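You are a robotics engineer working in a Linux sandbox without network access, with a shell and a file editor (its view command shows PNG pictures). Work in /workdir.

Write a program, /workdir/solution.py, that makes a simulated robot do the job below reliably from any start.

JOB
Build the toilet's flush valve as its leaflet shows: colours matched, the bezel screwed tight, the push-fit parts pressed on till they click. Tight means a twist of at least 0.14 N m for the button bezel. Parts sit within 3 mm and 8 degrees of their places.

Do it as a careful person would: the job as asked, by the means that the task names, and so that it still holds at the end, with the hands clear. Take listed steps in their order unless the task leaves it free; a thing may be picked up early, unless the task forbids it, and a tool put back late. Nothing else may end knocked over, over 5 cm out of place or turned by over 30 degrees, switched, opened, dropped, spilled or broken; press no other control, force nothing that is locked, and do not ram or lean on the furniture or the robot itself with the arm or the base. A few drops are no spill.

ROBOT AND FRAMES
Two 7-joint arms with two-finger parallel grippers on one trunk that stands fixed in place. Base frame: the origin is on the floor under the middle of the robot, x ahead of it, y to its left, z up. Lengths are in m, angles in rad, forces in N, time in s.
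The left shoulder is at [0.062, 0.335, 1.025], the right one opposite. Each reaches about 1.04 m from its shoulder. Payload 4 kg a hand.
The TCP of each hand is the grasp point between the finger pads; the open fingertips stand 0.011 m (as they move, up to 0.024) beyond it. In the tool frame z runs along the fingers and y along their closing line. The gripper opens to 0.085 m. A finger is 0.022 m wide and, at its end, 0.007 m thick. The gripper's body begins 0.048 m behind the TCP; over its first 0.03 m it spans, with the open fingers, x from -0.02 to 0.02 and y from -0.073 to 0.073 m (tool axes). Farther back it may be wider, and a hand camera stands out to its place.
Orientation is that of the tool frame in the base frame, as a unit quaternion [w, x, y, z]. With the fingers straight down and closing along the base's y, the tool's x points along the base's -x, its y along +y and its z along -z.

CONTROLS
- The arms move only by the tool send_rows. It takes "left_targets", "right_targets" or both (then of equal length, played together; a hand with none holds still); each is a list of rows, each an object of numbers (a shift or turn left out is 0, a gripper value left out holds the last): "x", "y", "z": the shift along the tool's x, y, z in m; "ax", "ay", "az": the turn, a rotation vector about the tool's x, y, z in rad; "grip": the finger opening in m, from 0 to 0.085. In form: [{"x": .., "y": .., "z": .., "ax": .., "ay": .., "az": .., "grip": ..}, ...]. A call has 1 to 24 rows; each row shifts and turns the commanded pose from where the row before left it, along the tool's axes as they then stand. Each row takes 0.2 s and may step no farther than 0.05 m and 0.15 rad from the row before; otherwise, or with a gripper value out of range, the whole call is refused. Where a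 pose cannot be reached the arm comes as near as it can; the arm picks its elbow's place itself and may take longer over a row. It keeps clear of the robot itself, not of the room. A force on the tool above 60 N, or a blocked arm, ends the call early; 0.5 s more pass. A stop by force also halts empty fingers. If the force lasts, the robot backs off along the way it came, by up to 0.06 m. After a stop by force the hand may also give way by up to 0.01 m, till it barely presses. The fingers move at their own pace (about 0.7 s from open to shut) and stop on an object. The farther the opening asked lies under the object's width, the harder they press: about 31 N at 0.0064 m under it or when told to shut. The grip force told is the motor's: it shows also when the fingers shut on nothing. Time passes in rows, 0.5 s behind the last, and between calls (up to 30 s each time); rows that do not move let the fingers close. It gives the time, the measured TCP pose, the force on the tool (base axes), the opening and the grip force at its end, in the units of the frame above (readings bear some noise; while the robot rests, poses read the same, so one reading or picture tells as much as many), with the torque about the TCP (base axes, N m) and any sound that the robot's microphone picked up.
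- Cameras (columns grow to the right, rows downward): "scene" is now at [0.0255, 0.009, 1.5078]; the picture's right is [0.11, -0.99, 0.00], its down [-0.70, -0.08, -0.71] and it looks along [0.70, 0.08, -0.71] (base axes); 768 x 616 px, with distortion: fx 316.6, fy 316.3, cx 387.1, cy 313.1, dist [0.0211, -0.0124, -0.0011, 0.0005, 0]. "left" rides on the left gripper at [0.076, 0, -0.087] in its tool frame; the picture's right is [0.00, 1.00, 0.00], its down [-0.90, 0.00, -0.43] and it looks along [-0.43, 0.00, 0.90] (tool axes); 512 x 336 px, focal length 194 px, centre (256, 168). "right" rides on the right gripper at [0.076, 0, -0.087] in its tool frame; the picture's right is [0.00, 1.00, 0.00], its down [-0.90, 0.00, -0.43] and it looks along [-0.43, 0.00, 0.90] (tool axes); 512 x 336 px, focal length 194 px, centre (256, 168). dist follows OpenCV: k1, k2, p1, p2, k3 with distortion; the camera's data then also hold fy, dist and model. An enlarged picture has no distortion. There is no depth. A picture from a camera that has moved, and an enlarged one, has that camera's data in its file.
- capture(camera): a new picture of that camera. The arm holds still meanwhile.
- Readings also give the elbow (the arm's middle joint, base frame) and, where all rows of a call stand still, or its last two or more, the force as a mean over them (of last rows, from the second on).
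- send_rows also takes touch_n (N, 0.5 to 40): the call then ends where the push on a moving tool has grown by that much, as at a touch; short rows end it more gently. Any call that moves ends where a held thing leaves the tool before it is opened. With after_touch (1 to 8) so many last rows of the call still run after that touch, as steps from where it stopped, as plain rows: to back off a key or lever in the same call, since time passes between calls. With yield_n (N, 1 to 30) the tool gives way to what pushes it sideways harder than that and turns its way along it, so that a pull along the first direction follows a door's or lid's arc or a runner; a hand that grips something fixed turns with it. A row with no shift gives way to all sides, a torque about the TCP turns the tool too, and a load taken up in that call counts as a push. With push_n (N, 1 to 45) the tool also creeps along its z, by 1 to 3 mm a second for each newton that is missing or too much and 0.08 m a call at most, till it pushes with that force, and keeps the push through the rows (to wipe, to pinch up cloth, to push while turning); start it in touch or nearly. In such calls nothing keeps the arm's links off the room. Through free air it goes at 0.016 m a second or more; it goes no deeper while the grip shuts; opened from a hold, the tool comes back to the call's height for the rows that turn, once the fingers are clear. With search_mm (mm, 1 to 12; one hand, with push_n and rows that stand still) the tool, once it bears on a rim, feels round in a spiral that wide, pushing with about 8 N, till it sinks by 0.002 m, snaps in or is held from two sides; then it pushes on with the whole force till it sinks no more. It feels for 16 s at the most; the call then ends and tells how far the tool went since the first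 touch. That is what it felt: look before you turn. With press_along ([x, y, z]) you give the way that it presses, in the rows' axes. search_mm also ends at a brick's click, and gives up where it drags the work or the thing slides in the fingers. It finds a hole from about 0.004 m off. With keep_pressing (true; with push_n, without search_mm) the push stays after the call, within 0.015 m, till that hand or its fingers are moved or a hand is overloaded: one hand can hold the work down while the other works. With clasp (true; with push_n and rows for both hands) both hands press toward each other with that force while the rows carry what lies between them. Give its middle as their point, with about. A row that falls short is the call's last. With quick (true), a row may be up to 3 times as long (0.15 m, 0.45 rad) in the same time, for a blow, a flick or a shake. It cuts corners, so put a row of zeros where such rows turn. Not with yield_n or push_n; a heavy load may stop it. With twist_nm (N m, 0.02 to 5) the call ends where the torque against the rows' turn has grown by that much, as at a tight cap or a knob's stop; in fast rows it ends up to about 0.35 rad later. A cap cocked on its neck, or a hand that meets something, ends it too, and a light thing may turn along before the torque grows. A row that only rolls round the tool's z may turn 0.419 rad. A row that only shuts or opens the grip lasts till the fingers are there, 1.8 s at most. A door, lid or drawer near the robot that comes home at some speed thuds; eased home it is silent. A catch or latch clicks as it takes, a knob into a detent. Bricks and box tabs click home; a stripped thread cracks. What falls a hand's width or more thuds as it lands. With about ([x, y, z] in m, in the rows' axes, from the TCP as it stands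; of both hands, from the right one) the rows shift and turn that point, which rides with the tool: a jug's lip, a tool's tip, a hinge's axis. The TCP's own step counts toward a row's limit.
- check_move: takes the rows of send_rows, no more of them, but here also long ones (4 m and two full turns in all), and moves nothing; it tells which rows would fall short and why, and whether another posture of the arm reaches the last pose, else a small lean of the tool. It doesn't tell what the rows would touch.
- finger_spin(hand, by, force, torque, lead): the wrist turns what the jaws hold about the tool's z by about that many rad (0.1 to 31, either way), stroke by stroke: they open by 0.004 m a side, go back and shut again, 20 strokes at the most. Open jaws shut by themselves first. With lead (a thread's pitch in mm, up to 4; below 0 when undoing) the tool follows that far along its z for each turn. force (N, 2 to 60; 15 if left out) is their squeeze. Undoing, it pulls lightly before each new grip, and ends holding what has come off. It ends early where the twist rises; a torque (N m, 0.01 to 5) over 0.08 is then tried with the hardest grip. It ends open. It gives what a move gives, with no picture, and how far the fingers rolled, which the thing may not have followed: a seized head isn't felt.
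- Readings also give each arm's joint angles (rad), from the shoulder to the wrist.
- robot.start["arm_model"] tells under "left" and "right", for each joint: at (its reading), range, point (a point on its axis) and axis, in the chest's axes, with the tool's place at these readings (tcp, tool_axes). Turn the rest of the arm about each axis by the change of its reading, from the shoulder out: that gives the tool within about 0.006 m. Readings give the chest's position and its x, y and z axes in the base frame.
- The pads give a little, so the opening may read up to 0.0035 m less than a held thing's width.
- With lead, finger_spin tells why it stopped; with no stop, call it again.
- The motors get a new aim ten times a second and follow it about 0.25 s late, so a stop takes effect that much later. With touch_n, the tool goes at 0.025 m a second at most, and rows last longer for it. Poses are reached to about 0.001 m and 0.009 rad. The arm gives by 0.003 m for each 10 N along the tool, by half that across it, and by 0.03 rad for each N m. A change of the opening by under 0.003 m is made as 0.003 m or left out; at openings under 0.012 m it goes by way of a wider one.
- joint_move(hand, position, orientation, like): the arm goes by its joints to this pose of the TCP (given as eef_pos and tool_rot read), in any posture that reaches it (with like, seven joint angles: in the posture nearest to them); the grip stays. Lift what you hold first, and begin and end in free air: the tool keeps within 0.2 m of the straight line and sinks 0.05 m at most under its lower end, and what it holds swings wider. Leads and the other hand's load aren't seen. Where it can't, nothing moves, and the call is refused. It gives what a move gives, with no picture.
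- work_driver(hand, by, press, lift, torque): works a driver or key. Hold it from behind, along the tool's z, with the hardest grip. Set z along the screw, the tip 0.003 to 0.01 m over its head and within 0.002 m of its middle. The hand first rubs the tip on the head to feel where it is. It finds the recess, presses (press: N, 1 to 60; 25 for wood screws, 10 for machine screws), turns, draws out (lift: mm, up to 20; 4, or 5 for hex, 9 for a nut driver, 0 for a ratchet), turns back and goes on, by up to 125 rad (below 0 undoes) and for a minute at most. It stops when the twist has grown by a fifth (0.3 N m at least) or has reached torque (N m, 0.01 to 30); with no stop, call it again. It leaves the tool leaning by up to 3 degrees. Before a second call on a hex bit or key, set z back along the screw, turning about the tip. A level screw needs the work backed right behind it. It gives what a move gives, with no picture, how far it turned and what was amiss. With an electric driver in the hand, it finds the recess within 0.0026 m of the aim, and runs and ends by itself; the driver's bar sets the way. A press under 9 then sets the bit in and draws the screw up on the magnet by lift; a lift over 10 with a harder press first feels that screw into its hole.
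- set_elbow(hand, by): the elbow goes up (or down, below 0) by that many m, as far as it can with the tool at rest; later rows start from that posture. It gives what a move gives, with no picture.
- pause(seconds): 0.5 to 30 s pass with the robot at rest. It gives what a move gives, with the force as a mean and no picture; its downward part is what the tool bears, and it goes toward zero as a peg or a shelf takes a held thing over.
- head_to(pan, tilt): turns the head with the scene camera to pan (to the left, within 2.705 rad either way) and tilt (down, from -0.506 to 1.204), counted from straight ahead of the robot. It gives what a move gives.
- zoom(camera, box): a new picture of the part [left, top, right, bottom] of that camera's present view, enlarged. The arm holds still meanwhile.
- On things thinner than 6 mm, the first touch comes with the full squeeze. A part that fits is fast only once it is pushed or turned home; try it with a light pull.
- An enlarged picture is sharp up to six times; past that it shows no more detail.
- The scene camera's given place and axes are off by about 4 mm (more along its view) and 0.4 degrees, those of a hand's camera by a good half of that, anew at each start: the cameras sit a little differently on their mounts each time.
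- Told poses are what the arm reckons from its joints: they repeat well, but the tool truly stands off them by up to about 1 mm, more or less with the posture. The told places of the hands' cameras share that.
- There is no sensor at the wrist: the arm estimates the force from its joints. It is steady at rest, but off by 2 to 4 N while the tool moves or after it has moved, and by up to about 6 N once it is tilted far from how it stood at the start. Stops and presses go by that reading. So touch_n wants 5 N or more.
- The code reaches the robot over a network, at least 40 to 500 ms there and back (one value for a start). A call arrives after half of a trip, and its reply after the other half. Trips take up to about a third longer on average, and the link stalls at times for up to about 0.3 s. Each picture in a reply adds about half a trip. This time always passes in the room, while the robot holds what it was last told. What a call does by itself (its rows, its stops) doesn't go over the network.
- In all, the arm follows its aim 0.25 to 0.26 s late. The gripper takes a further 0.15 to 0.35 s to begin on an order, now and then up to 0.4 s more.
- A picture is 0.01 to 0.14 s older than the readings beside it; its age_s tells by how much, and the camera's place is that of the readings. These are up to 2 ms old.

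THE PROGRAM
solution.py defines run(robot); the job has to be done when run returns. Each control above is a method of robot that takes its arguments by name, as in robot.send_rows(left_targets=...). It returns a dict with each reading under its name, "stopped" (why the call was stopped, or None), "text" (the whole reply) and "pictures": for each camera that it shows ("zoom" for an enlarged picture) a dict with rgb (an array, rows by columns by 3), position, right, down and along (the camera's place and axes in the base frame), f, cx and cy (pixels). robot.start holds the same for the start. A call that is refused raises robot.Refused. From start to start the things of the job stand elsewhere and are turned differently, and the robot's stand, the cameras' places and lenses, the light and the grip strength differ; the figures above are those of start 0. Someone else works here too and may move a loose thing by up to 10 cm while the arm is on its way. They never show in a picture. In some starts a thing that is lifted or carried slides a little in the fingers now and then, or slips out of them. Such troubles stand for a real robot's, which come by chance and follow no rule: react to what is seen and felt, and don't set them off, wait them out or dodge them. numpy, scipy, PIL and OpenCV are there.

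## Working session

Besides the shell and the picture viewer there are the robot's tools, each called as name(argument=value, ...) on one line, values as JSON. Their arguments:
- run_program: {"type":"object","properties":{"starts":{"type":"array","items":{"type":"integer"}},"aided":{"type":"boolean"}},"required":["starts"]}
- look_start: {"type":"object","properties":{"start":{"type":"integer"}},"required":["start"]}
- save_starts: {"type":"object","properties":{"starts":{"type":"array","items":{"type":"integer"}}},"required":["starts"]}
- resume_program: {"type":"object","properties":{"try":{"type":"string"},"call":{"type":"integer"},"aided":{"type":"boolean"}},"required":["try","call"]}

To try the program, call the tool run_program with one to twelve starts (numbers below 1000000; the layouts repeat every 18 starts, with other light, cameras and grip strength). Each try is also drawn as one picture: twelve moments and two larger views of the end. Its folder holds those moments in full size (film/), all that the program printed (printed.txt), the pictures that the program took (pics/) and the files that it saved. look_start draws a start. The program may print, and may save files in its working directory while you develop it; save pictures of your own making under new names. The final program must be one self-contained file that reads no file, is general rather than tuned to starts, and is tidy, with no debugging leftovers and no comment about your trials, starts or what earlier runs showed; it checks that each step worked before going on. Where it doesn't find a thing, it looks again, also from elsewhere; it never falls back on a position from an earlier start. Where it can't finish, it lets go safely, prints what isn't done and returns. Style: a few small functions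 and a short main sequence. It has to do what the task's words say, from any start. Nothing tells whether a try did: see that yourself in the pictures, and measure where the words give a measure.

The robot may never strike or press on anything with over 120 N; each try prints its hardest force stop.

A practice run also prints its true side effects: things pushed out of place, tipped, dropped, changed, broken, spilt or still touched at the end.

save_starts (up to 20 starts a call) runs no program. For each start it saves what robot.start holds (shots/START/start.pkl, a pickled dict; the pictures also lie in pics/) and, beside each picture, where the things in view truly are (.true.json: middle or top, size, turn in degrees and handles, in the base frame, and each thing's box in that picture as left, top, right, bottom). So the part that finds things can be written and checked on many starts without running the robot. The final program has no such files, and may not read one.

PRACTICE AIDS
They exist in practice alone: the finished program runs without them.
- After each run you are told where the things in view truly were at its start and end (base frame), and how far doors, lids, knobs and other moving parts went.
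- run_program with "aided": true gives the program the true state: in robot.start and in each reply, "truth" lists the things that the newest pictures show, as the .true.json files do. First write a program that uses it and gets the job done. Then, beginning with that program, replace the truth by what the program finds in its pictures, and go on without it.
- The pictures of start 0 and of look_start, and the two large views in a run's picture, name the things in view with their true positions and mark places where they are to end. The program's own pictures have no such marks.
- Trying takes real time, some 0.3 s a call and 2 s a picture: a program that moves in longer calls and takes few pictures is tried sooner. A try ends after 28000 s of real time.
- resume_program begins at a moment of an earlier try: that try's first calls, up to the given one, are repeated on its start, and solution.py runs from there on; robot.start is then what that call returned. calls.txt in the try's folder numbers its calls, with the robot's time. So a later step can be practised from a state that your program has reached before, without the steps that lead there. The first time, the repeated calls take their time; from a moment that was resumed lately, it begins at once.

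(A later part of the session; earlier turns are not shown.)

View /tmp/a.png

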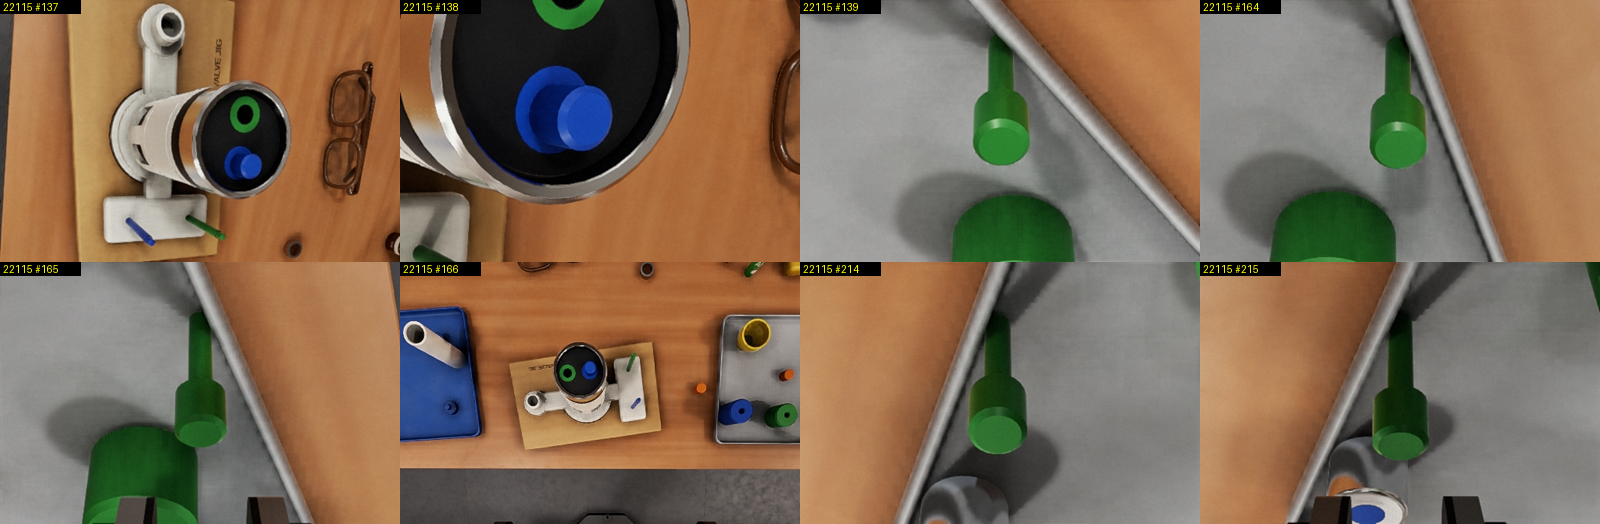

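```bash
cd /workdir && wc -l dev/p/*.py && cat dev/p/50_terrain.py && cat /tmp/rod.py
```

```text
   85 dev/p/00_head.py
  166 dev/p/10_shapes.py
  100 dev/p/15_tables.py
  222 dev/p/20_views.py
  105 dev/p/25_survey.py
   36 dev/p/27_find.py
   61 dev/p/30_hand.py
  217 dev/p/40_arm.py
  112 dev/p/50_terrain.py
  186 dev/p/60_bench.py
  474 dev/p/70_steps.py
 1764 total


# ------------------------------------------------------------------------------------ planning

class Terrain:
    """How high things stand at each spot of a millimetre grid, and how near it is to things of unknown height."""
    LOW, SHAPE = np.array([0.15, -0.75], np.float32), (850, 1500)
    MARGINS = [(1, 0.5), (2.5, 1.5), (6, 2.5), (12, 4)]  # sideways and upward, mm
    WEIGHTS = np.array([10, 1.5, 0.8, 0.5])

    def __init__(self, floor, unknown, things):
        self.floor, points = floor, np.concatenate([thing.cloud(0.9 * MM) for thing in things])
        self.ground = np.float32(floor + 35 * MM * (unknown.ravel() > 12))
        np.maximum.at(self.ground, self.cells(points), np.float32(points[:, 2]))
        self.maps = np.stack([*(cv2.dilate(self.ground.reshape(self.SHAPE), disc(sideways)) + upward * MM
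                                for sideways, upward in self.MARGINS), unknown], -1).reshape(-1, 5)

    @classmethod
    def cells(cls, points):
        i, j = (np.clip(((points[..., k] - cls.LOW[k]) / MM).astype(np.int32), 0, cls.SHAPE[k] - 1) for k in (0, 1))
        return i * cls.SHAPE[1] + j

    @classmethod
    def room(cls, free):
        """How far (mm) each spot is from the nearest that is not free."""
        return cv2.distanceTransform(np.uint8(free).reshape(cls.SHAPE), cv2.DIST_L2, 3)

    @classmethod
    def unknown(cls, known, foreign):
        """How deep (mm) each spot lies in a margin round the foreign things, or well beyond the known ones."""
        bare, beyond = np.ones((2, *cls.SHAPE), np.uint8)
        bare.flat[cls.cells(foreign)] = 0
        spots = np.divmod(cls.cells(np.concatenate([known, known * [0, 1, 1]])), cls.SHAPE[1])
        cv2.fillConvexPoly(beyond, cv2.convexHull(np.transpose(spots[::-1])), 0)
        beyond[:cls.cells(known).min() // cls.SHAPE[1]] = 0
        return np.maximum(cls.room(cls.room(bare) < 13), np.clip(cls.room(beyond) / 8 - 7, 0, 12))

    def depths(self, poses, cloud):
        """For each pose of a cloud: how far it dips under each margin and, last, into the unknown."""
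        found = []
        for batch in np.array_split(np.float32(poses), len(poses) // 50 + 1):
            points = cloud @ batch[:, :3, :3].transpose(0, 2, 1) + batch[:, None, :3, 3]
            *heights, unknown = np.moveaxis(self.maps.take(self.cells(points), 0), -1, 0)
            dips = [height - points[..., 2] for height in heights] + [unknown * (points[..., 2] < self.floor + 0.3)]
            found.append(np.transpose([dip.max(1) for dip in dips]))
        return np.concatenate(found)

    def crowding(self, poses, cloud):
        """For each pose of a cloud: 0 when well clear of everything, about 2 for a near miss, over 10 for a hit."""
        depths = self.depths(poses, cloud)
        return (ramp(depths[:, :4], 0, MM) @ self.WEIGHTS + np.maximum(depths[:, 0], 0) / MM
                + 6 * np.sqrt(depths[:, 4] / 12))

    def clear_over(self, poses, cloud):
        """The poses of a cloud, raised where it is not well over everything."""
        dips = self.depths(poses.reshape(-1, 4, 4), cloud)[:, 3].reshape(poses.shape[:-2])
        return raised(poses, np.maximum(dips + 8 * MM, 0))

    def roomy_spots(self, tray):
        """The two spots on a tray's floor that lie farthest from everything, and from each other."""
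        spots = carry(tray.pose, tray.shapes[0].skin(4 * MM)[0] * [1, 1, 0] + 4 * MM * UP)
        room = self.room(self.ground < spots[0, 2] + 3 * MM).flat[self.cells(spots)]
        best = spots[room.argmax()]
        return best, spots[np.minimum(room, np.linalg.norm(spots - best, axis=1) / (2 * MM)).argmax()]

    def settled(self, thing):
        """The thing at rest on what lies under it, if that is near."""
        cloud = thing.cloud(2 * MM)
        lowest = cloud[cloud[:, 2] < cloud[:, 2].min() + MM]
        drop = min(np.percentile(self.ground[self.cells(lowest)], [50, 90]) - cloud[:, 2].min(), key=abs)
        return thing.at(shifted(thing.pose, UP * drop * (-9 * MM < drop < 9 * MM)))


SPINS = frame(axes=turn(np.outer(np.radians(np.arange(0, 360, 10)), UP)))


@dataclass
class Plan:
    """An arm, a grasp, the tool's pose in the part's frame and, if it can't go straight to its seat, a stopover."""
    cost: float
    arm: Arm
    grasp: Grasp
    tool: np.ndarray
    stopover: np.ndarray


def efforts(arms, options, pose, terrain, rise):
    """The cost of holding a part at that pose and of lifting it by rise, for each arm, grasp and spin."""
    tools = pose @ SPINS @ np.array([grasp.tool for grasp in options])[:, None]
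    widths, slant = np.array([[grasp.width] for grasp in options]), np.arccos(-tools[..., 2, 2].clip(-1, 1))
    strain = np.array([np.maximum(arm.strain(tools), arm.strain(raised(tools, rise))) for arm in arms])
    sound = (strain < 1) & (slant < 1.3) & (abs(tools[..., 2, 1]) < 0.15)
    costs = np.where(sound, 4 * strain ** 2 + slant ** 4 + 0.5 * slant ** 2, np.inf)
    for width in np.unique(widths):
        chosen = sound.any(0) & (widths == width)
        costs[:, chosen] += terrain.crowding(tools[chosen], hand_cloud(width, width + PLAY))
    return costs + [[grasp.flaw / 2] for grasp in options]


def poor_view(arm, name, grasp):
    """A cost for a grasp in which the camera sees the part's foot too flatly, or a rod's tip behind its head."""
    x, _, z = (grasp.tool @ arm.camera)[:3, 3]
    slope = abs(x) / max(z, MM)
    return min(2.5 * max(slope - 0.8, 0), 6) + 6 * max(1 - slope / 0.35, 0) * ("rod" in name)


def best_plan(arms, name, taking, putting, stopover=None):
    """The cheapest grasp for both ends of a carry. Only the head's turn about its axis matters."""
    costs = taking + (putting if name == "head" else putting.min(-1, keepdims=True))
    arm, grasp, spin = np.unravel_index(costs.argmin(), costs.shape)
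    grasp = grasps(name)[grasp]
    return Plan(costs.min(), arms[arm], grasp, SPINS[spin] @ grasp.tool, stopover)
exec(open('/workdir/dev/lib.py').read())
import json,re
R='/workdir/runs/065_start22115/pics/'
fs=sorted(glob.glob(R+'*_zoom.png'),key=lambda f:int(re.findall(r'(\d+)_\w+\.png',f)[0]))
CAM=frame([0.076,0,-0.087],Rotation.from_matrix(np.transpose([[0,1,0],[-.9,0,-.43],[-.43,0,.9]])).as_matrix())
mounts={1:np.eye(4),-1:np.eye(4)}
def view(i,side,w=0.085):
    p=json.load(open(fs[i].replace('.png','.json'))); p['rgb']=cv2.imread(fs[i])[...,::-1].copy()
    v=View(p,mounts[side],None); v.hand=Thing(hand_blocks(w),v.told@np.linalg.inv(CAM)); v.rgb=p['rgb']; return v
def sweep(i): return [view(i+k,1 if k<9 else -1) for k in range(18)]
views=sweep(0); s=Survey(views); jig=s.find_standing(JIG,s.counter(),range(0,360,3),6); fits=[]
for side,i in (1,18),(-1,23):
    own=[v for v in views if v.mount is mounts[side] and v.holds(jig.cloud()).mean()>0.7]+[view(i+k,side) for k in range(5)]
    fits.append(calibrate(jig,own).pose)
jig=jig.at(frame(np.mean(fits,0)[:3,3],turn(UP*heading(np.mean(fits,0)[:3,0])))); print(jig.pose[:3,3],np.degrees(heading(jig.pose[:3,0])))
b=Bench.__new__(Bench); b.todo=list(STEPS); b.built={'jig':jig}; b.missed=[]; b.mishaps=0; b.floor=jig.pose[2,3]; b.loose={}
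b.take_stock(views)
for st,t in b.loose.items(): print(st.name,(t.pose[:3,3]-[0,0,b.floor]).round(4),round(np.degrees(tilt(t.pose))))
pickle.dump((mounts,b.floor,jig.pose,[t.pose for t in b.trays],{STEPS.index(k):t.pose for k,t in b.loose.items()}),open('/tmp/rod.pkl','wb'))
```

```bash
cd /workdir && cat dev/p/60_bench.py
```

```text
# ----------------------------------------------------------------------------------- the bench

class Bench:
    """The arms and all that stands on the counter, as last seen."""

    def __init__(self, robot):
        self.link = Link(robot)
        self.arms = [Arm(self.link, side) for side in ("left", "right")]
        self.todo, self.built, self.loose, self.trays, self.missed = list(STEPS), {}, {}, [], []
        self.rows = itertools.cycle([(0.42, 0.45), (0.56, 0.3), (0.67, 0.35)])
        self.floor, self.unknown, self.mishaps = None, None, 0
        self.tight, self.upside_down, self.turnovers = False, False, 0

    def whim(self, *shape):
        """Small extra costs that make each try after a mishap differ from the one before."""
        return np.random.default_rng(self.mishaps).random(shape) * min(self.mishaps / 2, 2)

    def things(self, *without):
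        return [thing for thing in (*self.built.values(), *self.loose.values())
                if not any(thing is other for other in without)]

    def terrain(self, *without):
        return Terrain(self.floor, self.unknown, self.trays + self.things(*without))

    def other(self, arm):
        return self.arms[arm is self.arms[0]]

    def terrain_for(self, arm):
        """What lies in that arm's way, with the other hand if that is at work."""
        other = self.other(arm)
        return Terrain(self.floor, self.unknown, self.trays + self.things() + [other.hand] * (not other.at_rest))

    def seat(self, step):
        """The step's part at its place."""
        onto, jig = self.built[step.onto].pose, self.built["jig"].pose
        axes = jig[:3, :3] @ turn(UP * HEAD_LEAD * (step.part == "head"))
        return Thing(SHAPES[step.part], frame(carry(onto, np.array(step.seat) * MM), axes))

    def head_offset(self):
        """How far anticlockwise the head stands on the jig."""
        return wrap(heading(self.built["head"].pose[:3, 0]) - heading(self.built["jig"].pose[:3, 0]))

    def valve(self):
        """The jig and all that is built on it, as one thing."""
        jig, *parts = self.built.values()
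        shapes = [shape.placed(np.linalg.inv(jig.pose) @ part.pose) for part in parts for shape in part.shapes]
        return Thing(JIG + shapes, jig.pose)

    def fittings(self):
        """Points on what stands out of the jig's plate."""
        cloud = self.valve().cloud(8 * MM)
        return cloud[cloud[:, 2] > self.floor + 22 * MM]

    def see_jig(self, view, screens):
        """Measures where the jig has got to."""
        likely, valve = best_fit([self.valve()], view, [10, 10, 0, 0, 0, 5], [*screens, *self.loose.values()])
        if likely < 0.25:
            raise Trouble("the jig is not where it was seen")
        self.move_jig(valve.pose)

    def move_jig(self, pose):
        """Takes note of the jig's new pose; what is built on it goes along."""
        change = pose @ np.linalg.inv(self.built["jig"].pose)
        self.built = {name: thing.at(change @ thing.pose) for name, thing in self.built.items()}

    def note(self, name, seen):
        """Takes note of a built thing as it was seen: a shift is the whole jig's, a turn is its own."""
        self.move_jig(shifted(self.built["jig"].pose, (seen.pose - self.built[name].pose)[:3, 3]))
        self.built[name] = seen

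    def sweep(self):
        """Wide pictures of the whole counter. The hands stay high and end at rest. No sweep is like the last."""
        views = []
        for arm in self.arms:
            arm.grip(0.085)
            for y, (x, lean) in zip(np.arange(0.03, 0.52, 0.06), self.rows):
                arm.go(arm.with_eye_at([x, y * arm.sign, 1.27], aim(0, lean)))
                views.append(arm.overview())
            arm.go(arm.rest)
            arm.unwind()
            next(self.rows)
        return views

    def get_acquainted(self):
        """Finds the jig, calibrates both hand cameras on it and takes stock."""
        for arm in self.arms:
            arm.move(arm.in_reach(raised(arm.pose, max(1.17 - arm.pose[2, 3], 0))))
        for arm in self.arms[::-1]:
            arm.go(arm.rest)
            arm.unwind()
        views, fits = self.sweep(), []
        survey = Survey(views)
        jig = self.built["jig"] = survey.find_standing(JIG, survey.counter(), range(0, 360, 3), 6)
        self.floor = jig.pose[2, 3]
        for arm in self.arms:
            own = [view for view in views if view.mount is arm.mount and view.holds(jig.cloud()).mean() > 0.7]
            for stance in (0.35, -1.3, 0.55), (0.25, -0.8, 0.1), (0.25, 0.8, 0.1), (0.35, 1.3, 0.55), (0.35, 0, 0.9):
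                arm.go(arm.vantage(jig.middle, *stance))
                own.append(arm.look(self.fittings()))
            arm.go(arm.rest)
            arm.unwind()
            fits.append(calibrate(jig, own).pose)
        self.built["jig"] = jig.at(frame(np.mean(fits, 0)[:3, 3], turn(UP * heading(np.mean(fits, 0)[:3, 0]))))
        self.floor = self.built["jig"].pose[2, 3]
        self.take_stock(views)

    def find_jig_again(self, views):
        """Finds the jig, with all that is built on it, wherever it stands now."""
        self.move_jig(Survey(views).find_standing(self.valve().shapes, self.floor, range(0, 360, 3), 0).pose)

    def take_stock(self, views):
        """Finds the trays, the loose parts and foreign things. Every other time, it skips what misled it twice."""
        survey, self.loose = Survey(views, self.built.values()), {}
        twice = itertools.combinations(self.missed, 2) if self.mishaps % 2 == 0 else ()
        mirages = [one for one, other in twice if np.linalg.norm(one.middle - other.middle) < 10 * MM]
        self.trays = [survey.find_standing(shapes, self.floor, range(-90, 90, 3), 0) for shapes in TRAYS]
        wanted = [step for step in self.todo if step.name not in self.built]
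        for step in sorted(wanted, key=lambda step: -len(Thing(SHAPES[step.part], frame()).cloud())):
            likely, part = survey.find_part(step.part, self.floor, self.things() + mirages)
            if likely > 0.25:
                self.loose[step] = survey.right_way_round(step.part, part)
        known, standing = self.trays + self.things(), [*self.trays, self.built["jig"]]
        foreign = Survey(views, known).foreign(standing, self.floor)
        foreign = foreign[foreign[:, 0] > min(tray.cloud()[:, 0].min() for tray in self.trays)]
        self.unknown = Terrain.unknown(np.concatenate([thing.cloud() for thing in known]), foreign)
        bare = Terrain(self.floor, self.unknown, standing)
        self.loose = {step: bare.settled(part) for step, part in self.loose.items()}

    def plan(self, step):
        """The best way to carry a step's part to its seat, or first to a spot from where that is easier."""
        if step not in self.loose:
            raise Trouble("it is nowhere to be seen")
        name, part, terrain = step.part, self.loose[step], self.terrain(self.loose[step])
        seat = raised(self.seat(step).pose, step.slides * MM)
        putting = efforts(self.arms, grasps(name), seat, terrain, (step.mouth - step.slides + 30) * MM)
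        putting += [[poor_view(self.arms[0], name, grasp)] for grasp in grasps(name)]
        taking = efforts(self.arms, grasps(name), part.pose, terrain, 0.06) + self.whim(2, 1, len(SPINS))
        direct = best_plan(self.arms, name, taking, putting)
        plans = [(direct.cost, direct)]
        for stopover, clash in self.stopovers(name, part, terrain) if direct.cost > 10 else ():
            there = efforts(self.arms, grasps(name), stopover, terrain, 0.06)
            plan = best_plan(self.arms, name, taking, there, stopover)
            onward = best_plan(self.arms, name, there, putting)
            if onward.cost < direct.cost - 4:
                plans.append((plan.cost + onward.cost / 2 + 2 + clash, plan))
        cost, plan = min(plans, key=first)
        if not np.isfinite(cost):
            raise Trouble("it is out of reach")
        return plan

    def stopovers(self, name, part, terrain):
        """Poses in which a part may be set down in a tray, each with a cost for what is in its way there.

        It stands if it has a foot, and lies if it does not stand now.
        """
        yaws = [turn(UP * yaw) for yaw in np.radians(np.arange(0, 360, 45))]
        standing = yaws if name == "head" else [] if "rod" in name else yaws[:1]
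        lying = [] if standing and tilt(part.pose) < 0.5 else [yaw @ turn([0, np.pi / 2, 0]) for yaw in yaws]
        spots = itertools.chain(*map(terrain.roomy_spots, self.trays))
        poses = [shifted(resting(SHAPES[name], axes, 0).pose, spot) for spot in spots for axes in standing + lying]
        dips = terrain.depths(np.array(poses), Thing(SHAPES[name], frame()).cloud(2 * MM))[:, 1]
        return list(zip(poses, 8 * ramp(dips, 2 * MM, 15 * MM)))

    def park(self, arm):
        if not arm.at_rest:
            arm.go(*self.route(arm, arm.rest))
            arm.unwind()

    def travel(self, arm, goal):
        """Goes to a pose, the other hand being at rest."""
        self.park(self.other(arm))
        arm.go(*self.route(arm, goal))

    def route(self, arm, goal):
        """The stops on the lowest way to a pose that leads well over everything and stays within reach."""
        terrain, cloud, routes = self.terrain_for(arm), arm.cloud(), []
        for height in min(arm.pose[2, 3], goal[2, 3]) + np.arange(0, 0.36, 0.02):
            tops = [raised(pose, height - pose[2, 3]) for pose in (arm.pose, goal) if pose[2, 3] < height - MM]
            stops = [*map(arm.in_reach, arm.way([*tops, goal], 0.075)[1:-1]), goal]
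            way = arm.way(stops, 0.01)
            spare = np.minimum(0.4 * np.minimum(distance(way, arm.pose), distance(way, goal)), 0.02)
            routes.append((terrain.crowding(raised(way, -spare), cloud).sum() + 8 * height
                           + 20 * max(arm.strain(way).max(), 0.9), stops))
        return min(routes, key=first)[1]
```

```bash
cd /workdir && cat dev/p/70_steps.py
```

```text
# ------------------------------------------------------------------------------------- looking

def summit(thing):
    """The point on an upright thing's axis that is level with its top."""
    return thing.pose[:3, 3] * [1, 1, 0] + UP * thing.cloud()[:, 2].max()


def hovering(terrain, arm, poses, spot):
    """The poses, raised clear of everything and slanted about that spot where they would be out of reach."""
    poses = [arm.in_reach(pose, spot) for pose in terrain.clear_over(poses, arm.cloud())]
    return terrain.clear_over(np.array(poses), arm.cloud())


def viewpoint(bench, arm, wanted, thing, spot):
    """Of these poses, raised clear, a near one from which the camera sees much of the thing round that spot."""
    poses, seen = hovering(bench.terrain(), arm, wanted, spot), []
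    for pose in poses:
        screens = [Thing(hand_blocks(arm.opening), pose), *bench.things(thing)]
        screens += [arm.load.at(pose @ arm.load.pose)] if arm.load else []
        points, _ = thing.edges((pose @ arm.camera)[:3, 3], screens)
        ahead = local(pose @ arm.camera, points)
        shown = (np.abs(ahead[:, :2]) < ahead[:, 2:] * [1.1, 0.7]).all(1)
        seen.append(np.sum(shown * np.exp(-np.linalg.norm(points - spot, axis=1) / 0.015)))
    far = distance(poses @ arm.camera, frame(spot)) + 0.7 * distance(poses, frame(spot))
    slant = np.linalg.norm((poses - wanted)[:, :3, 2], axis=1)
    costs = far / 0.08 - np.log(np.array(seen) + 0.1) + 2 * arm.strain(poses) ** 4 + 5 * slant
    return poses[np.argmin(costs + bench.whim(len(poses)))]


def look_over(bench, step, plan, gap):
    """Hovers over a loose part and measures where it is."""
    arm, part = plan.arm, bench.loose[step]
    hover = bench.terrain().clear_over(part.pose @ plan.tool, hand_cloud(plan.grasp.width, plan.grasp.width + PLAY))
    bench.travel(arm, arm.in_reach(raised(hover, gap)) if gap else hover)
    arm.grip(plan.grasp.width + PLAY)
    view, about = arm.look(part.cloud(), 14 * MM), frame(part.middle, turn(UP * heading(part.pose[:3, 2])))
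    guesses, spans = [part], [7, 7, 0, 0, 0, 10 * (step.part == "head")]
    if tilt(part.pose) > 0.01:
        below, spans = bench.terrain(part), [7, 7, 4, 0, 5, 10]
        guesses += [below.settled(part.moved(np.radians([0, 0, 0, 0, tip, 0]), about)) for tip in (-10, -5, 5, 10)]
    likely, found = best_fit(guesses, view, spans, bench.things(part), about)
    if likely < (0.28 if len(guesses) > 1 else 0.35):
        bench.missed.append(part)
        raise Trouble("it is not where it was seen")
    bench.loose[step] = found


def line_up(bench, arm, step):
    """Measures the load and what it goes onto in the same pictures. Gives the tool's pose with the part seated."""
    def seated():
        seat = bench.seat(step).pose
        return seat @ best_spin(bench, arm, step, raised(seat, step.slides * MM)) @ np.linalg.inv(arm.load.pose)

    def beside(tool):
        return shifted(tool, np.outer(np.linspace(-0.06, 0.06, 9), unit(np.cross(tool[:3, 1], UP))))

    top = summit(bench.valve())
    bench.travel(arm, hovering(bench.terrain(), arm, arm.vantage(top, 0.28, arm.spin(seated()), 0.4)[None], top)[0])
    arm.see_load(arm.look(arm.held.cloud()))
    bench.see_jig(arm.look(bench.fittings()), [arm.held])
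    for _ in range(3):
        onto, mouth = bench.built[step.onto], bench.seat(step).pose[:3, 3] + UP * step.mouth * MM
        bench.travel(arm, viewpoint(bench, arm, beside(raised(seated(), (step.mouth + 10) * MM)), onto, mouth))
        near = onto.cloud()[np.linalg.norm(onto.cloud() - mouth, axis=1) < max(arm.width * 0.7, 0.02)]
        view = arm.look(np.concatenate([arm.held.cloud(), near]), 6 * MM)
        arm.see_load(view)
        spans = [3, 3, 0, 0, 0, 10 * (step.onto == "head")]
        likely, onto = best_fit([onto], view, spans, [arm.held, *bench.things(onto)])
        if likely < 0.1:
            raise Trouble("its seat does not show")
        bench.note(step.onto, onto)
        if tilt(arm.held.pose) < 0.05:
            break
    return seated()


def inspect(bench, step):
    """Looks at a step's part, from up to three sides. Gives how high over its seat it is."""
    top = summit(bench.built.setdefault(step.name, bench.seat(step)))
    arm = min(bench.arms, key=lambda arm: distance(arm.pose, frame(top)))
    axes = arm.vantage(top, 0.2, np.clip(arm.spin(arm.pose), -1.2, 1.2), 0.4)[:3, :3]
    poses = arm.with_eye_at(top + ring(0.1, 0.15, np.arange(12) * np.pi / 6), axes)
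    for doubt in 1, 2, 3:
        bench.travel(arm, viewpoint(bench, arm, poses, bench.built[step.name], top))
        expected = bench.built.pop(step.name)
        with suppress(Trouble):
            bench.see_jig(arm.look(bench.fittings()), [expected])
            return see_seated(bench, arm, step, doubt)
        bench.built[step.name] = expected
        poses = poses[np.argsort(distance(poses, arm.pose))[3:]]
    del bench.built[step.name]
    raise Trouble("it is not on the jig")


def see_seated(bench, arm, step, doubt):
    seat, gap = bench.seat(step), max(3, step.mouth / 8)
    guesses = [seat.at(raised(seat.pose, rise * MM)) for rise in np.arange(0, step.mouth + 1, gap)]
    view = arm.look(np.concatenate([guesses[0].cloud(), guesses[-1].cloud()]))
    doubt *= 1.6 if step.part == "bezel" else 1  # it may sit cocked
    spans = [1 + doubt / 2, 1 + doubt / 2, gap * 0.7, 3 * doubt, 3 * doubt, 15 * (step.part == "head")]
    likely, part = best_fit(guesses, view, spans, bench.things())
    if likely < 0.42:
        raise Trouble("it does not show on its seat")
    rise = part.middle[2] - seat.middle[2]
    bench.built[step.name] = part.at(frame(seat.pose[:3, 3] + UP * rise * (rise > SEATED),
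                                           turn(UP * heading(part.pose[:3, 0]))))
    return rise


def rings_match(head, view):
    """Whether the head's blue ring looks bluer than its green one, as it does even in glare."""
    rings = (carry(head.pose, shape.skin(4 * MM)[0]) for shape in head.shapes[1:])
    blue, green = (view.sample(view.image, points[None])[0].mean(0) for points in rings)
    return (blue - green) @ [0, -1, 1] > 0.04


def watch_head(bench, arm, doubt):
    """Looks through the bezel at the head: up to twice the doubt clockwise from where it was, then all round."""
    head, screens = bench.built["head"], [bench.built["bezel"]]
    view, best = arm.look(screens[0].cloud(), 6 * MM), (0, head)
    for angle, span in (doubt, np.degrees(doubt) + 8), *((k * np.pi / 6, 18) for k in range(12)):
        seen = locate(head.at(head.pose @ frame(axes=turn(-UP * angle))), [view], [4, 4, 0, 0, 0, span], screens)
        best = max(best, (edge_likeness(seen, [view], screens) * rings_match(seen, view), seen), key=first)
        if best[0] > 0.5:
            break
    if best[0] < 0.35:
        raise Trouble("the head does not show under it")
    bench.note("head", best[1])


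# ------------------------------------------------------------------------------------ handling

def take(bench, step):
    """Takes up a step's part. Gives the plan by which it is held."""
    for gap in 0.05, 0:
        plan = bench.plan(step)
        look_over(bench, step, plan, gap)
    arm, part = plan.arm, bench.loose[step]
    goal = part.pose @ plan.tool
    arm.go(raised(goal, arm.pose[2, 3] - goal[2, 3] - 3 * MM))
    if arm.lower(goal) > 2.5 * MM:
        raise Trouble("something is in the fingers' way")
    if bench.upside_down and bench.link.clicks > 0:
        pull_off(bench, arm, part, plan.grasp.width)
    else:
        arm.close_on(part, plan.grasp.width)
    arm.go(raised(arm.pose, 0.035), step=0.01)
    del bench.loose[step]
    bench.upside_down = False
    return plan


def pull_off(bench, arm, part, width):
    """Grips a clicked part and pulls it off, while the other hand holds the jig down."""
    helper = bench.other(arm)
    try:
        hold_jig(bench, helper)
        arm.close_on(part, width)
        arm.follow(raised(arm.pose, np.arange(9) * 2 * MM))
        if bench.link.clicks > 0:
            arm.let_go()
            raise Trouble("it does not come off")
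    finally:
        helper.move(raised(helper.pose, 0.03), step=0.01)
        bench.park(helper)


def hold_jig(bench, arm):
    """Bears down on the jig's plate beside the tube, where the other arm leaves room."""
    arm.grip(0)
    for _, goal in touches([arm], carry(bench.built["jig"].pose, BESIDE_TUBE), 0, bench.terrain_for(arm)):
        stops = bench.route(arm, raised(goal, 8 * MM))
        if arm.can_go(*stops, raised(goal, -0.035)):
            arm.go(*stops)
            arm.lower(raised(goal, -10 * MM))
            arm.follow(raised(arm.pose, np.arange(5) * -3 * MM))
            return
    raise Trouble("the other hand finds no room to hold the jig")


def best_spin(bench, arm, step, pose):
    """The turn about its axis with which the load is best put at that pose."""
    hold = np.linalg.inv(arm.load.pose)
    costs = efforts([arm], [Grasp(hold, arm.width, 0)], pose, bench.terrain(), 0.04)[0, 0]
    costs += 0.3 * Rotation.from_matrix((np.linalg.inv(arm.pose) @ pose @ SPINS @ hold)[:, :3, :3]).magnitude()
    spin = 0 if step.part == "head" else costs.argmin()
    if not np.isfinite(costs[spin]):
        raise Trouble("it sits badly in the fingers")
    return SPINS[spin]


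def slide_on(bench, arm, step, seated):
    """Lowers the load into or over the mouth, trying round it as well. Tells whether it entered."""
    dip = bench.terrain().depths(seated[None], hand_cloud(arm.width, arm.width + PLAY))[0, 2]
    end = -2 * MM if step.click else min(max(dip + 2 * MM, MM), step.slides * MM)
    bench.travel(arm, raised(seated, (step.mouth + 10) * MM))
    for miss in np.zeros(3), *ring(1.2 * MM, 0, np.arange(6) * np.pi / 3):
        for rise in 7, 4.5, 2:
            arm.go(raised(shifted(seated, miss), (step.mouth + rise) * MM))
        arm.lower(raised(shifted(seated, miss), end), 10 if step.click else 6)
        arm.check_grip()
        depth = seated[2, 3] + step.mouth * MM - arm.pose[2, 3]
        if depth > step.enters * MM:
            return True
        arm.go(raised(arm.pose, 6 * MM))
        if depth < -3.5 * MM:
            break
    return False


def withdraw(bench, arm):
    """Raises the hand straight up, till it is over what it held."""
    arm.go(bench.terrain().clear_over(raised(arm.pose, 0.02), arm.cloud()), step=0.015)


def press_in_grip(bench, arm, step):
    """Presses a push fit till it clicks or slides through the fingers. Tells whether to let go."""
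    if step.click and bench.link.clicks < 1:
        arm.press(step.click, 3 * MM + np.ptp(arm.held.cloud()[:, 2]) / 6)
    if step.wobbly and bench.link.clicks < 1:
        withdraw(bench, arm)
        return False
    return True


def put(bench, arm, step):
    """Puts the load on its seat."""
    if not any(slide_on(bench, arm, step, line_up(bench, arm, step)) and press_in_grip(bench, arm, step)
               for _ in range(3)):
        raise Trouble("it does not go on")
    arm.let_go()
    bench.built[step.name] = bench.seat(step)
    withdraw(bench, arm)


def set_down(bench, arm, step, pose):
    """Leaves the load in a tray, at that pose."""
    goal = pose @ np.linalg.inv(arm.load.pose)
    bench.travel(arm, bench.terrain().clear_over(raised(goal, 0.02), arm.cloud()))
    arm.lower(goal)
    bench.loose[step] = arm.load.at(pose)
    arm.let_go()
    withdraw(bench, arm)


def touches(arms, spots, fingers, terrain):
    """Arms and poses that put the fingertips, that far apart, just over one of these spots: the best, then others."""
    options = [Grasp(frame(5 * MM * UP - aim(0, lean) @ [-11 * MM * np.sign(lean), 0, fingertip(fingers)],
                           aim(0, lean)), fingers, 2 * abs(lean)) for lean in np.arange(-9, 10) / 10]
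    costs = np.array([efforts(arms, options, frame(spot), terrain, 0.02) for spot in spots])
    if not np.isfinite(costs.min()):
        raise Trouble("it cannot be pressed within reach")
    ranks = np.unique(np.geomspace(1, np.sum(costs < costs.min() + 5), 40).astype(int)) - 1
    chosen = np.unravel_index(np.argsort(costs, axis=None)[ranks], costs.shape)
    return [(arms[arm], frame(spots[spot]) @ SPINS[spin] @ options[grasp].tool)
            for spot, arm, grasp, spin in zip(*chosen)]


def press_on_top(bench, step):
    """Presses a part home with the fingertips on its top."""
    part = bench.built[step.name]
    arm, goal = touches(bench.arms, [summit(part)], step.fingers * MM, bench.terrain(part))[0]
    bench.travel(arm, bench.terrain().clear_over(raised(goal, 0.02), arm.cloud()))
    arm.grip(step.fingers * MM)
    arm.go(raised(goal, 8 * MM))
    arm.lower(raised(goal, -10 * MM))
    arm.press(step.click or 12, (step.mouth + 5) * MM)
    arm.move(raised(goal, 8 * MM))
    withdraw(bench, arm)


def screw_grasp(bench, seat):
    """An arm, and its tool's pose relative to the bezel's seat, from which it can turn by a quarter."""
    options = grasps("bezel")
    costs = efforts(bench.arms, options, seat, bench.terrain(bench.built["bezel"]), 0.04)
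    costs = np.max([np.roll(costs, shift, -1) for shift in range(10)], 0)
    costs += [[3 * np.arccos(-grasp.tool[2, 2])] for grasp in options]
    if not np.isfinite(costs.min()):
        raise Trouble("it cannot be turned within reach")
    arm, grasp, spin = np.unravel_index(costs.argmin(), costs.shape)
    return bench.arms[arm], SPINS[spin] @ options[grasp].tool, options[grasp].width


def stroke(bench, arm, hold, free):
    """Turns the gripped bezel by up to a quarter turn. Gives the angle, and whether the bezel is tight.

    The wrist cannot feel so small a twist. But a head that is clicked in gives way only at well over
    the twist that is asked, so the bezel is tight once the head goes along with it. Past the angle
    that is sure to be free, the hand turns in short steps, and only as far as the head may go.
    """
    done = 0
    while done < np.pi / 2 - 0.07 and bench.link.clicks >= 0:
        before = bench.head_offset()
        room = (before + HEAD_LIMIT) % (2 * np.pi) - 0.047
        by = min(np.pi / 2 - done, max(free - done, np.clip(room, 0.05, 0.145)))
        if not arm.follow(arc(hold, 0, by)):
            raise Trouble(f"the hand was stopped: {arm.reply['stopped']}")
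        done += by
        watch_head(bench, arm, by / 2 * (done > free + 0.01))
        if -HEAD_LIMIT < bench.head_offset() < -0.035 and wrap(before - bench.head_offset()) > 0.4 * by:
            return done, bench.link.clicks >= 0
    return done, False


def arc(hold, begin, end):
    """The tool's poses, a row apart, as it turns clockwise about the z axis."""
    return frame(axes=turn(np.outer(np.linspace(begin, end, int(abs(end - begin) / 0.146) + 2), -UP))) @ hold


def clasp_bezel(arm, hold, width):
    """Grips the bezel and bears down a little, so that the jig stands fast."""
    arm.go(hold)
    arm.grip(width - 8 * MM)
    if abs(arm.opening - width) > 4.5 * MM:
        raise Trouble("the fingers do not hold it")
    arm.follow(np.array([hold, raised(hold, -3 * MM)]))


def screw(bench, step, free):
    """Screws the bezel on, stroke by stroke, till it is tight and the head stands at its heading."""
    def over_seat():
        return frame(bench.seat(step).pose[:3, 3] + 3 * MM * UP)

    arm, hold, width = screw_grasp(bench, over_seat())
    bench.travel(arm, raised(over_seat() @ hold, 0.035))
    arm.grip(width + 2 * PLAY)
    arm.lower(over_seat() @ hold)
    watch_head(bench, arm, 0)
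    offsets, done = [bench.head_offset()], 0
    while not (bench.tight and abs(offsets[-1]) < HEAD_LIMIT):
        if len(offsets) > 24:
            raise Trouble("it does not get tight")
        arm.go(*over_seat() @ arc(hold, done, 0)[1:])
        clasp_bezel(arm, over_seat() @ hold, width)
        done, bench.tight = stroke(bench, arm, hold, free)
        arm.grip(width + 2 * PLAY)
        offsets.append(bench.head_offset())
        free -= done
        if bench.link.clicks < 0:
            raise Trouble("the head has come loose")
    withdraw(bench, arm)
    if np.ptp(np.unwrap(offsets)) > 0.35:
        raise Trouble("the head went far round, and the jig may have turned along")


def tighten(bench, step, fresh):
    """Tightens the bezel on a head that is clicked in. Only a freshly placed one is sure of its free turns."""
    if bench.link.clicks < 0:
        inspect(bench, step)
        press_on_top(bench, step_before(step))
        bench.link.clicks = 0
    free = (min(inspect(bench, step), THREAD) - 1.2 * MM) / PITCH * 2 * np.pi
    screw(bench, step, free if fresh else 0)


# ------------------------------------------------------------------------------------- the job

def fetch(bench, step):
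    """Brings a step's part onto its seat, by way of a stopover where no one grip will do."""
    for _ in range(4):
        for arm in bench.arms:
            bench.park(arm)
        plan = take(bench, step)
        if plan.stopover is None:
            return put(bench, plan.arm, step)
        set_down(bench, plan.arm, step, plan.stopover @ best_spin(bench, plan.arm, step, plan.stopover))
    raise Trouble("no grip brings it to its seat")


def step_before(step):
    """The step that fits what this step's part goes onto."""
    return next(each for each in STEPS if each.name == step.onto)


def go_back(bench, step):
    """Takes a step's part off again and goes back to the step before, whose part is clicked on upside down."""
    bench.loose[step] = bench.built.pop(step.name)
    put_back(bench, take(bench, step).arm, step)
    bench.todo.insert(0, step_before(step))
    bench.link.clicks += 1
    bench.upside_down, bench.turnovers = True, bench.turnovers + 1


def do(bench, step):
    """Carries out a step and checks it. The tube's ends look alike, but the funnel clicks into only one."""
    if bench.upside_down and step.name in bench.built:
        bench.loose[step] = bench.built.pop(step.name).flipped()
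    fresh = step.name not in bench.built
    if fresh:
        fetch(bench, step)
    if step.part == "bezel":
        tighten(bench, step, fresh)
    rise = inspect(bench, step)
    if step.part != "bezel" and (rise > SEATED or bench.link.clicks < bool(step.click)):
        press_on_top(bench, step)
        rise = inspect(bench, step)
    if rise > SEATED:
        raise Trouble("it is not down on its seat")
    if bench.link.clicks >= bool(step.click):
        bench.todo, bench.link.clicks = bench.todo[1:], 0
    elif step.onto == "tube" and bench.turnovers < 3:
        go_back(bench, step)
    else:
        raise Trouble("it does not click")


def clear_away(bench, step):
    """Leaves in a tray whatever is still held, and brings the hands to rest."""
    for arm in sorted((arm for arm in bench.arms if not arm.at_rest), key=lambda arm: -arm.pose[2, 3]):
        if not arm.load:
            arm.grip(arm.opening + PLAY)
        with suppress(Trouble):
            withdraw(bench, arm)
        if arm.load:
            put_back(bench, arm, step)
        bench.park(arm)


def put_back(bench, arm, step):
    """Sets the load down wherever that is easiest: standing or lying if the grip allows, else as it is held."""
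    terrain, hold = bench.terrain(), Grasp(np.linalg.inv(arm.load.pose), arm.width, 0)
    askew = resting(arm.load.shapes, arm.held.pose[:3, :3], 0).pose
    options = bench.stopovers(step.part, arm.held, terrain)
    options += [(shifted(askew, spot), 8) for tray in bench.trays for spot in terrain.roomy_spots(tray)]
    costs = np.array([efforts([arm], [hold], pose, terrain, 0.04)[0, 0] + extra for pose, extra in options])
    option, spin = np.unravel_index((costs + bench.whim(*costs.shape)).argmin(), costs.shape)
    set_down(bench, arm, step, options[option][0] @ SPINS[spin])


def look_again(bench, step):
    """After a mishap: finds the jig and every loose part anew, and sees whether the step's part is on the jig."""
    clear_away(bench, step)
    views = bench.sweep()
    bench.built.pop(step.name, None)
    bench.find_jig_again(views)
    with suppress(Trouble):
        inspect(bench, step)
    bench.take_stock(views)


def persist(bench, name, action, recovery=None):
    """Tries an action till it has worked, a few times at most. Tells whether it did."""
    for bench.mishaps in range(8):
        try:
            if bench.mishaps and recovery:
                recovery()
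            action()
            return True
        except Exception as trouble:
            print(f"{name}: {trouble}")
    return False


def let_go_here(arm):
    """The last resort: sets the load down on whatever lies under it."""
    above = arm.pose
    arm.move(raised(above, -0.3), step=3 * MM, touch_n=6)
    arm.let_go()
    arm.move(above)


def run(robot):
    bench, step = Bench(robot), STEPS[0]
    going = persist(bench, "looking round", bench.get_acquainted)
    while going and bench.todo:
        step = bench.todo[0]
        going = persist(bench, step.name, partial(do, bench, step), partial(look_again, bench, step))
    persist(bench, "clearing away", partial(clear_away, bench, step))
    for arm in bench.arms:
        if arm.load:
            let_go_here(arm)
    print(f"Not done: {', '.join(step.name for step in bench.todo)}." if bench.todo else "The valve is built.")
```

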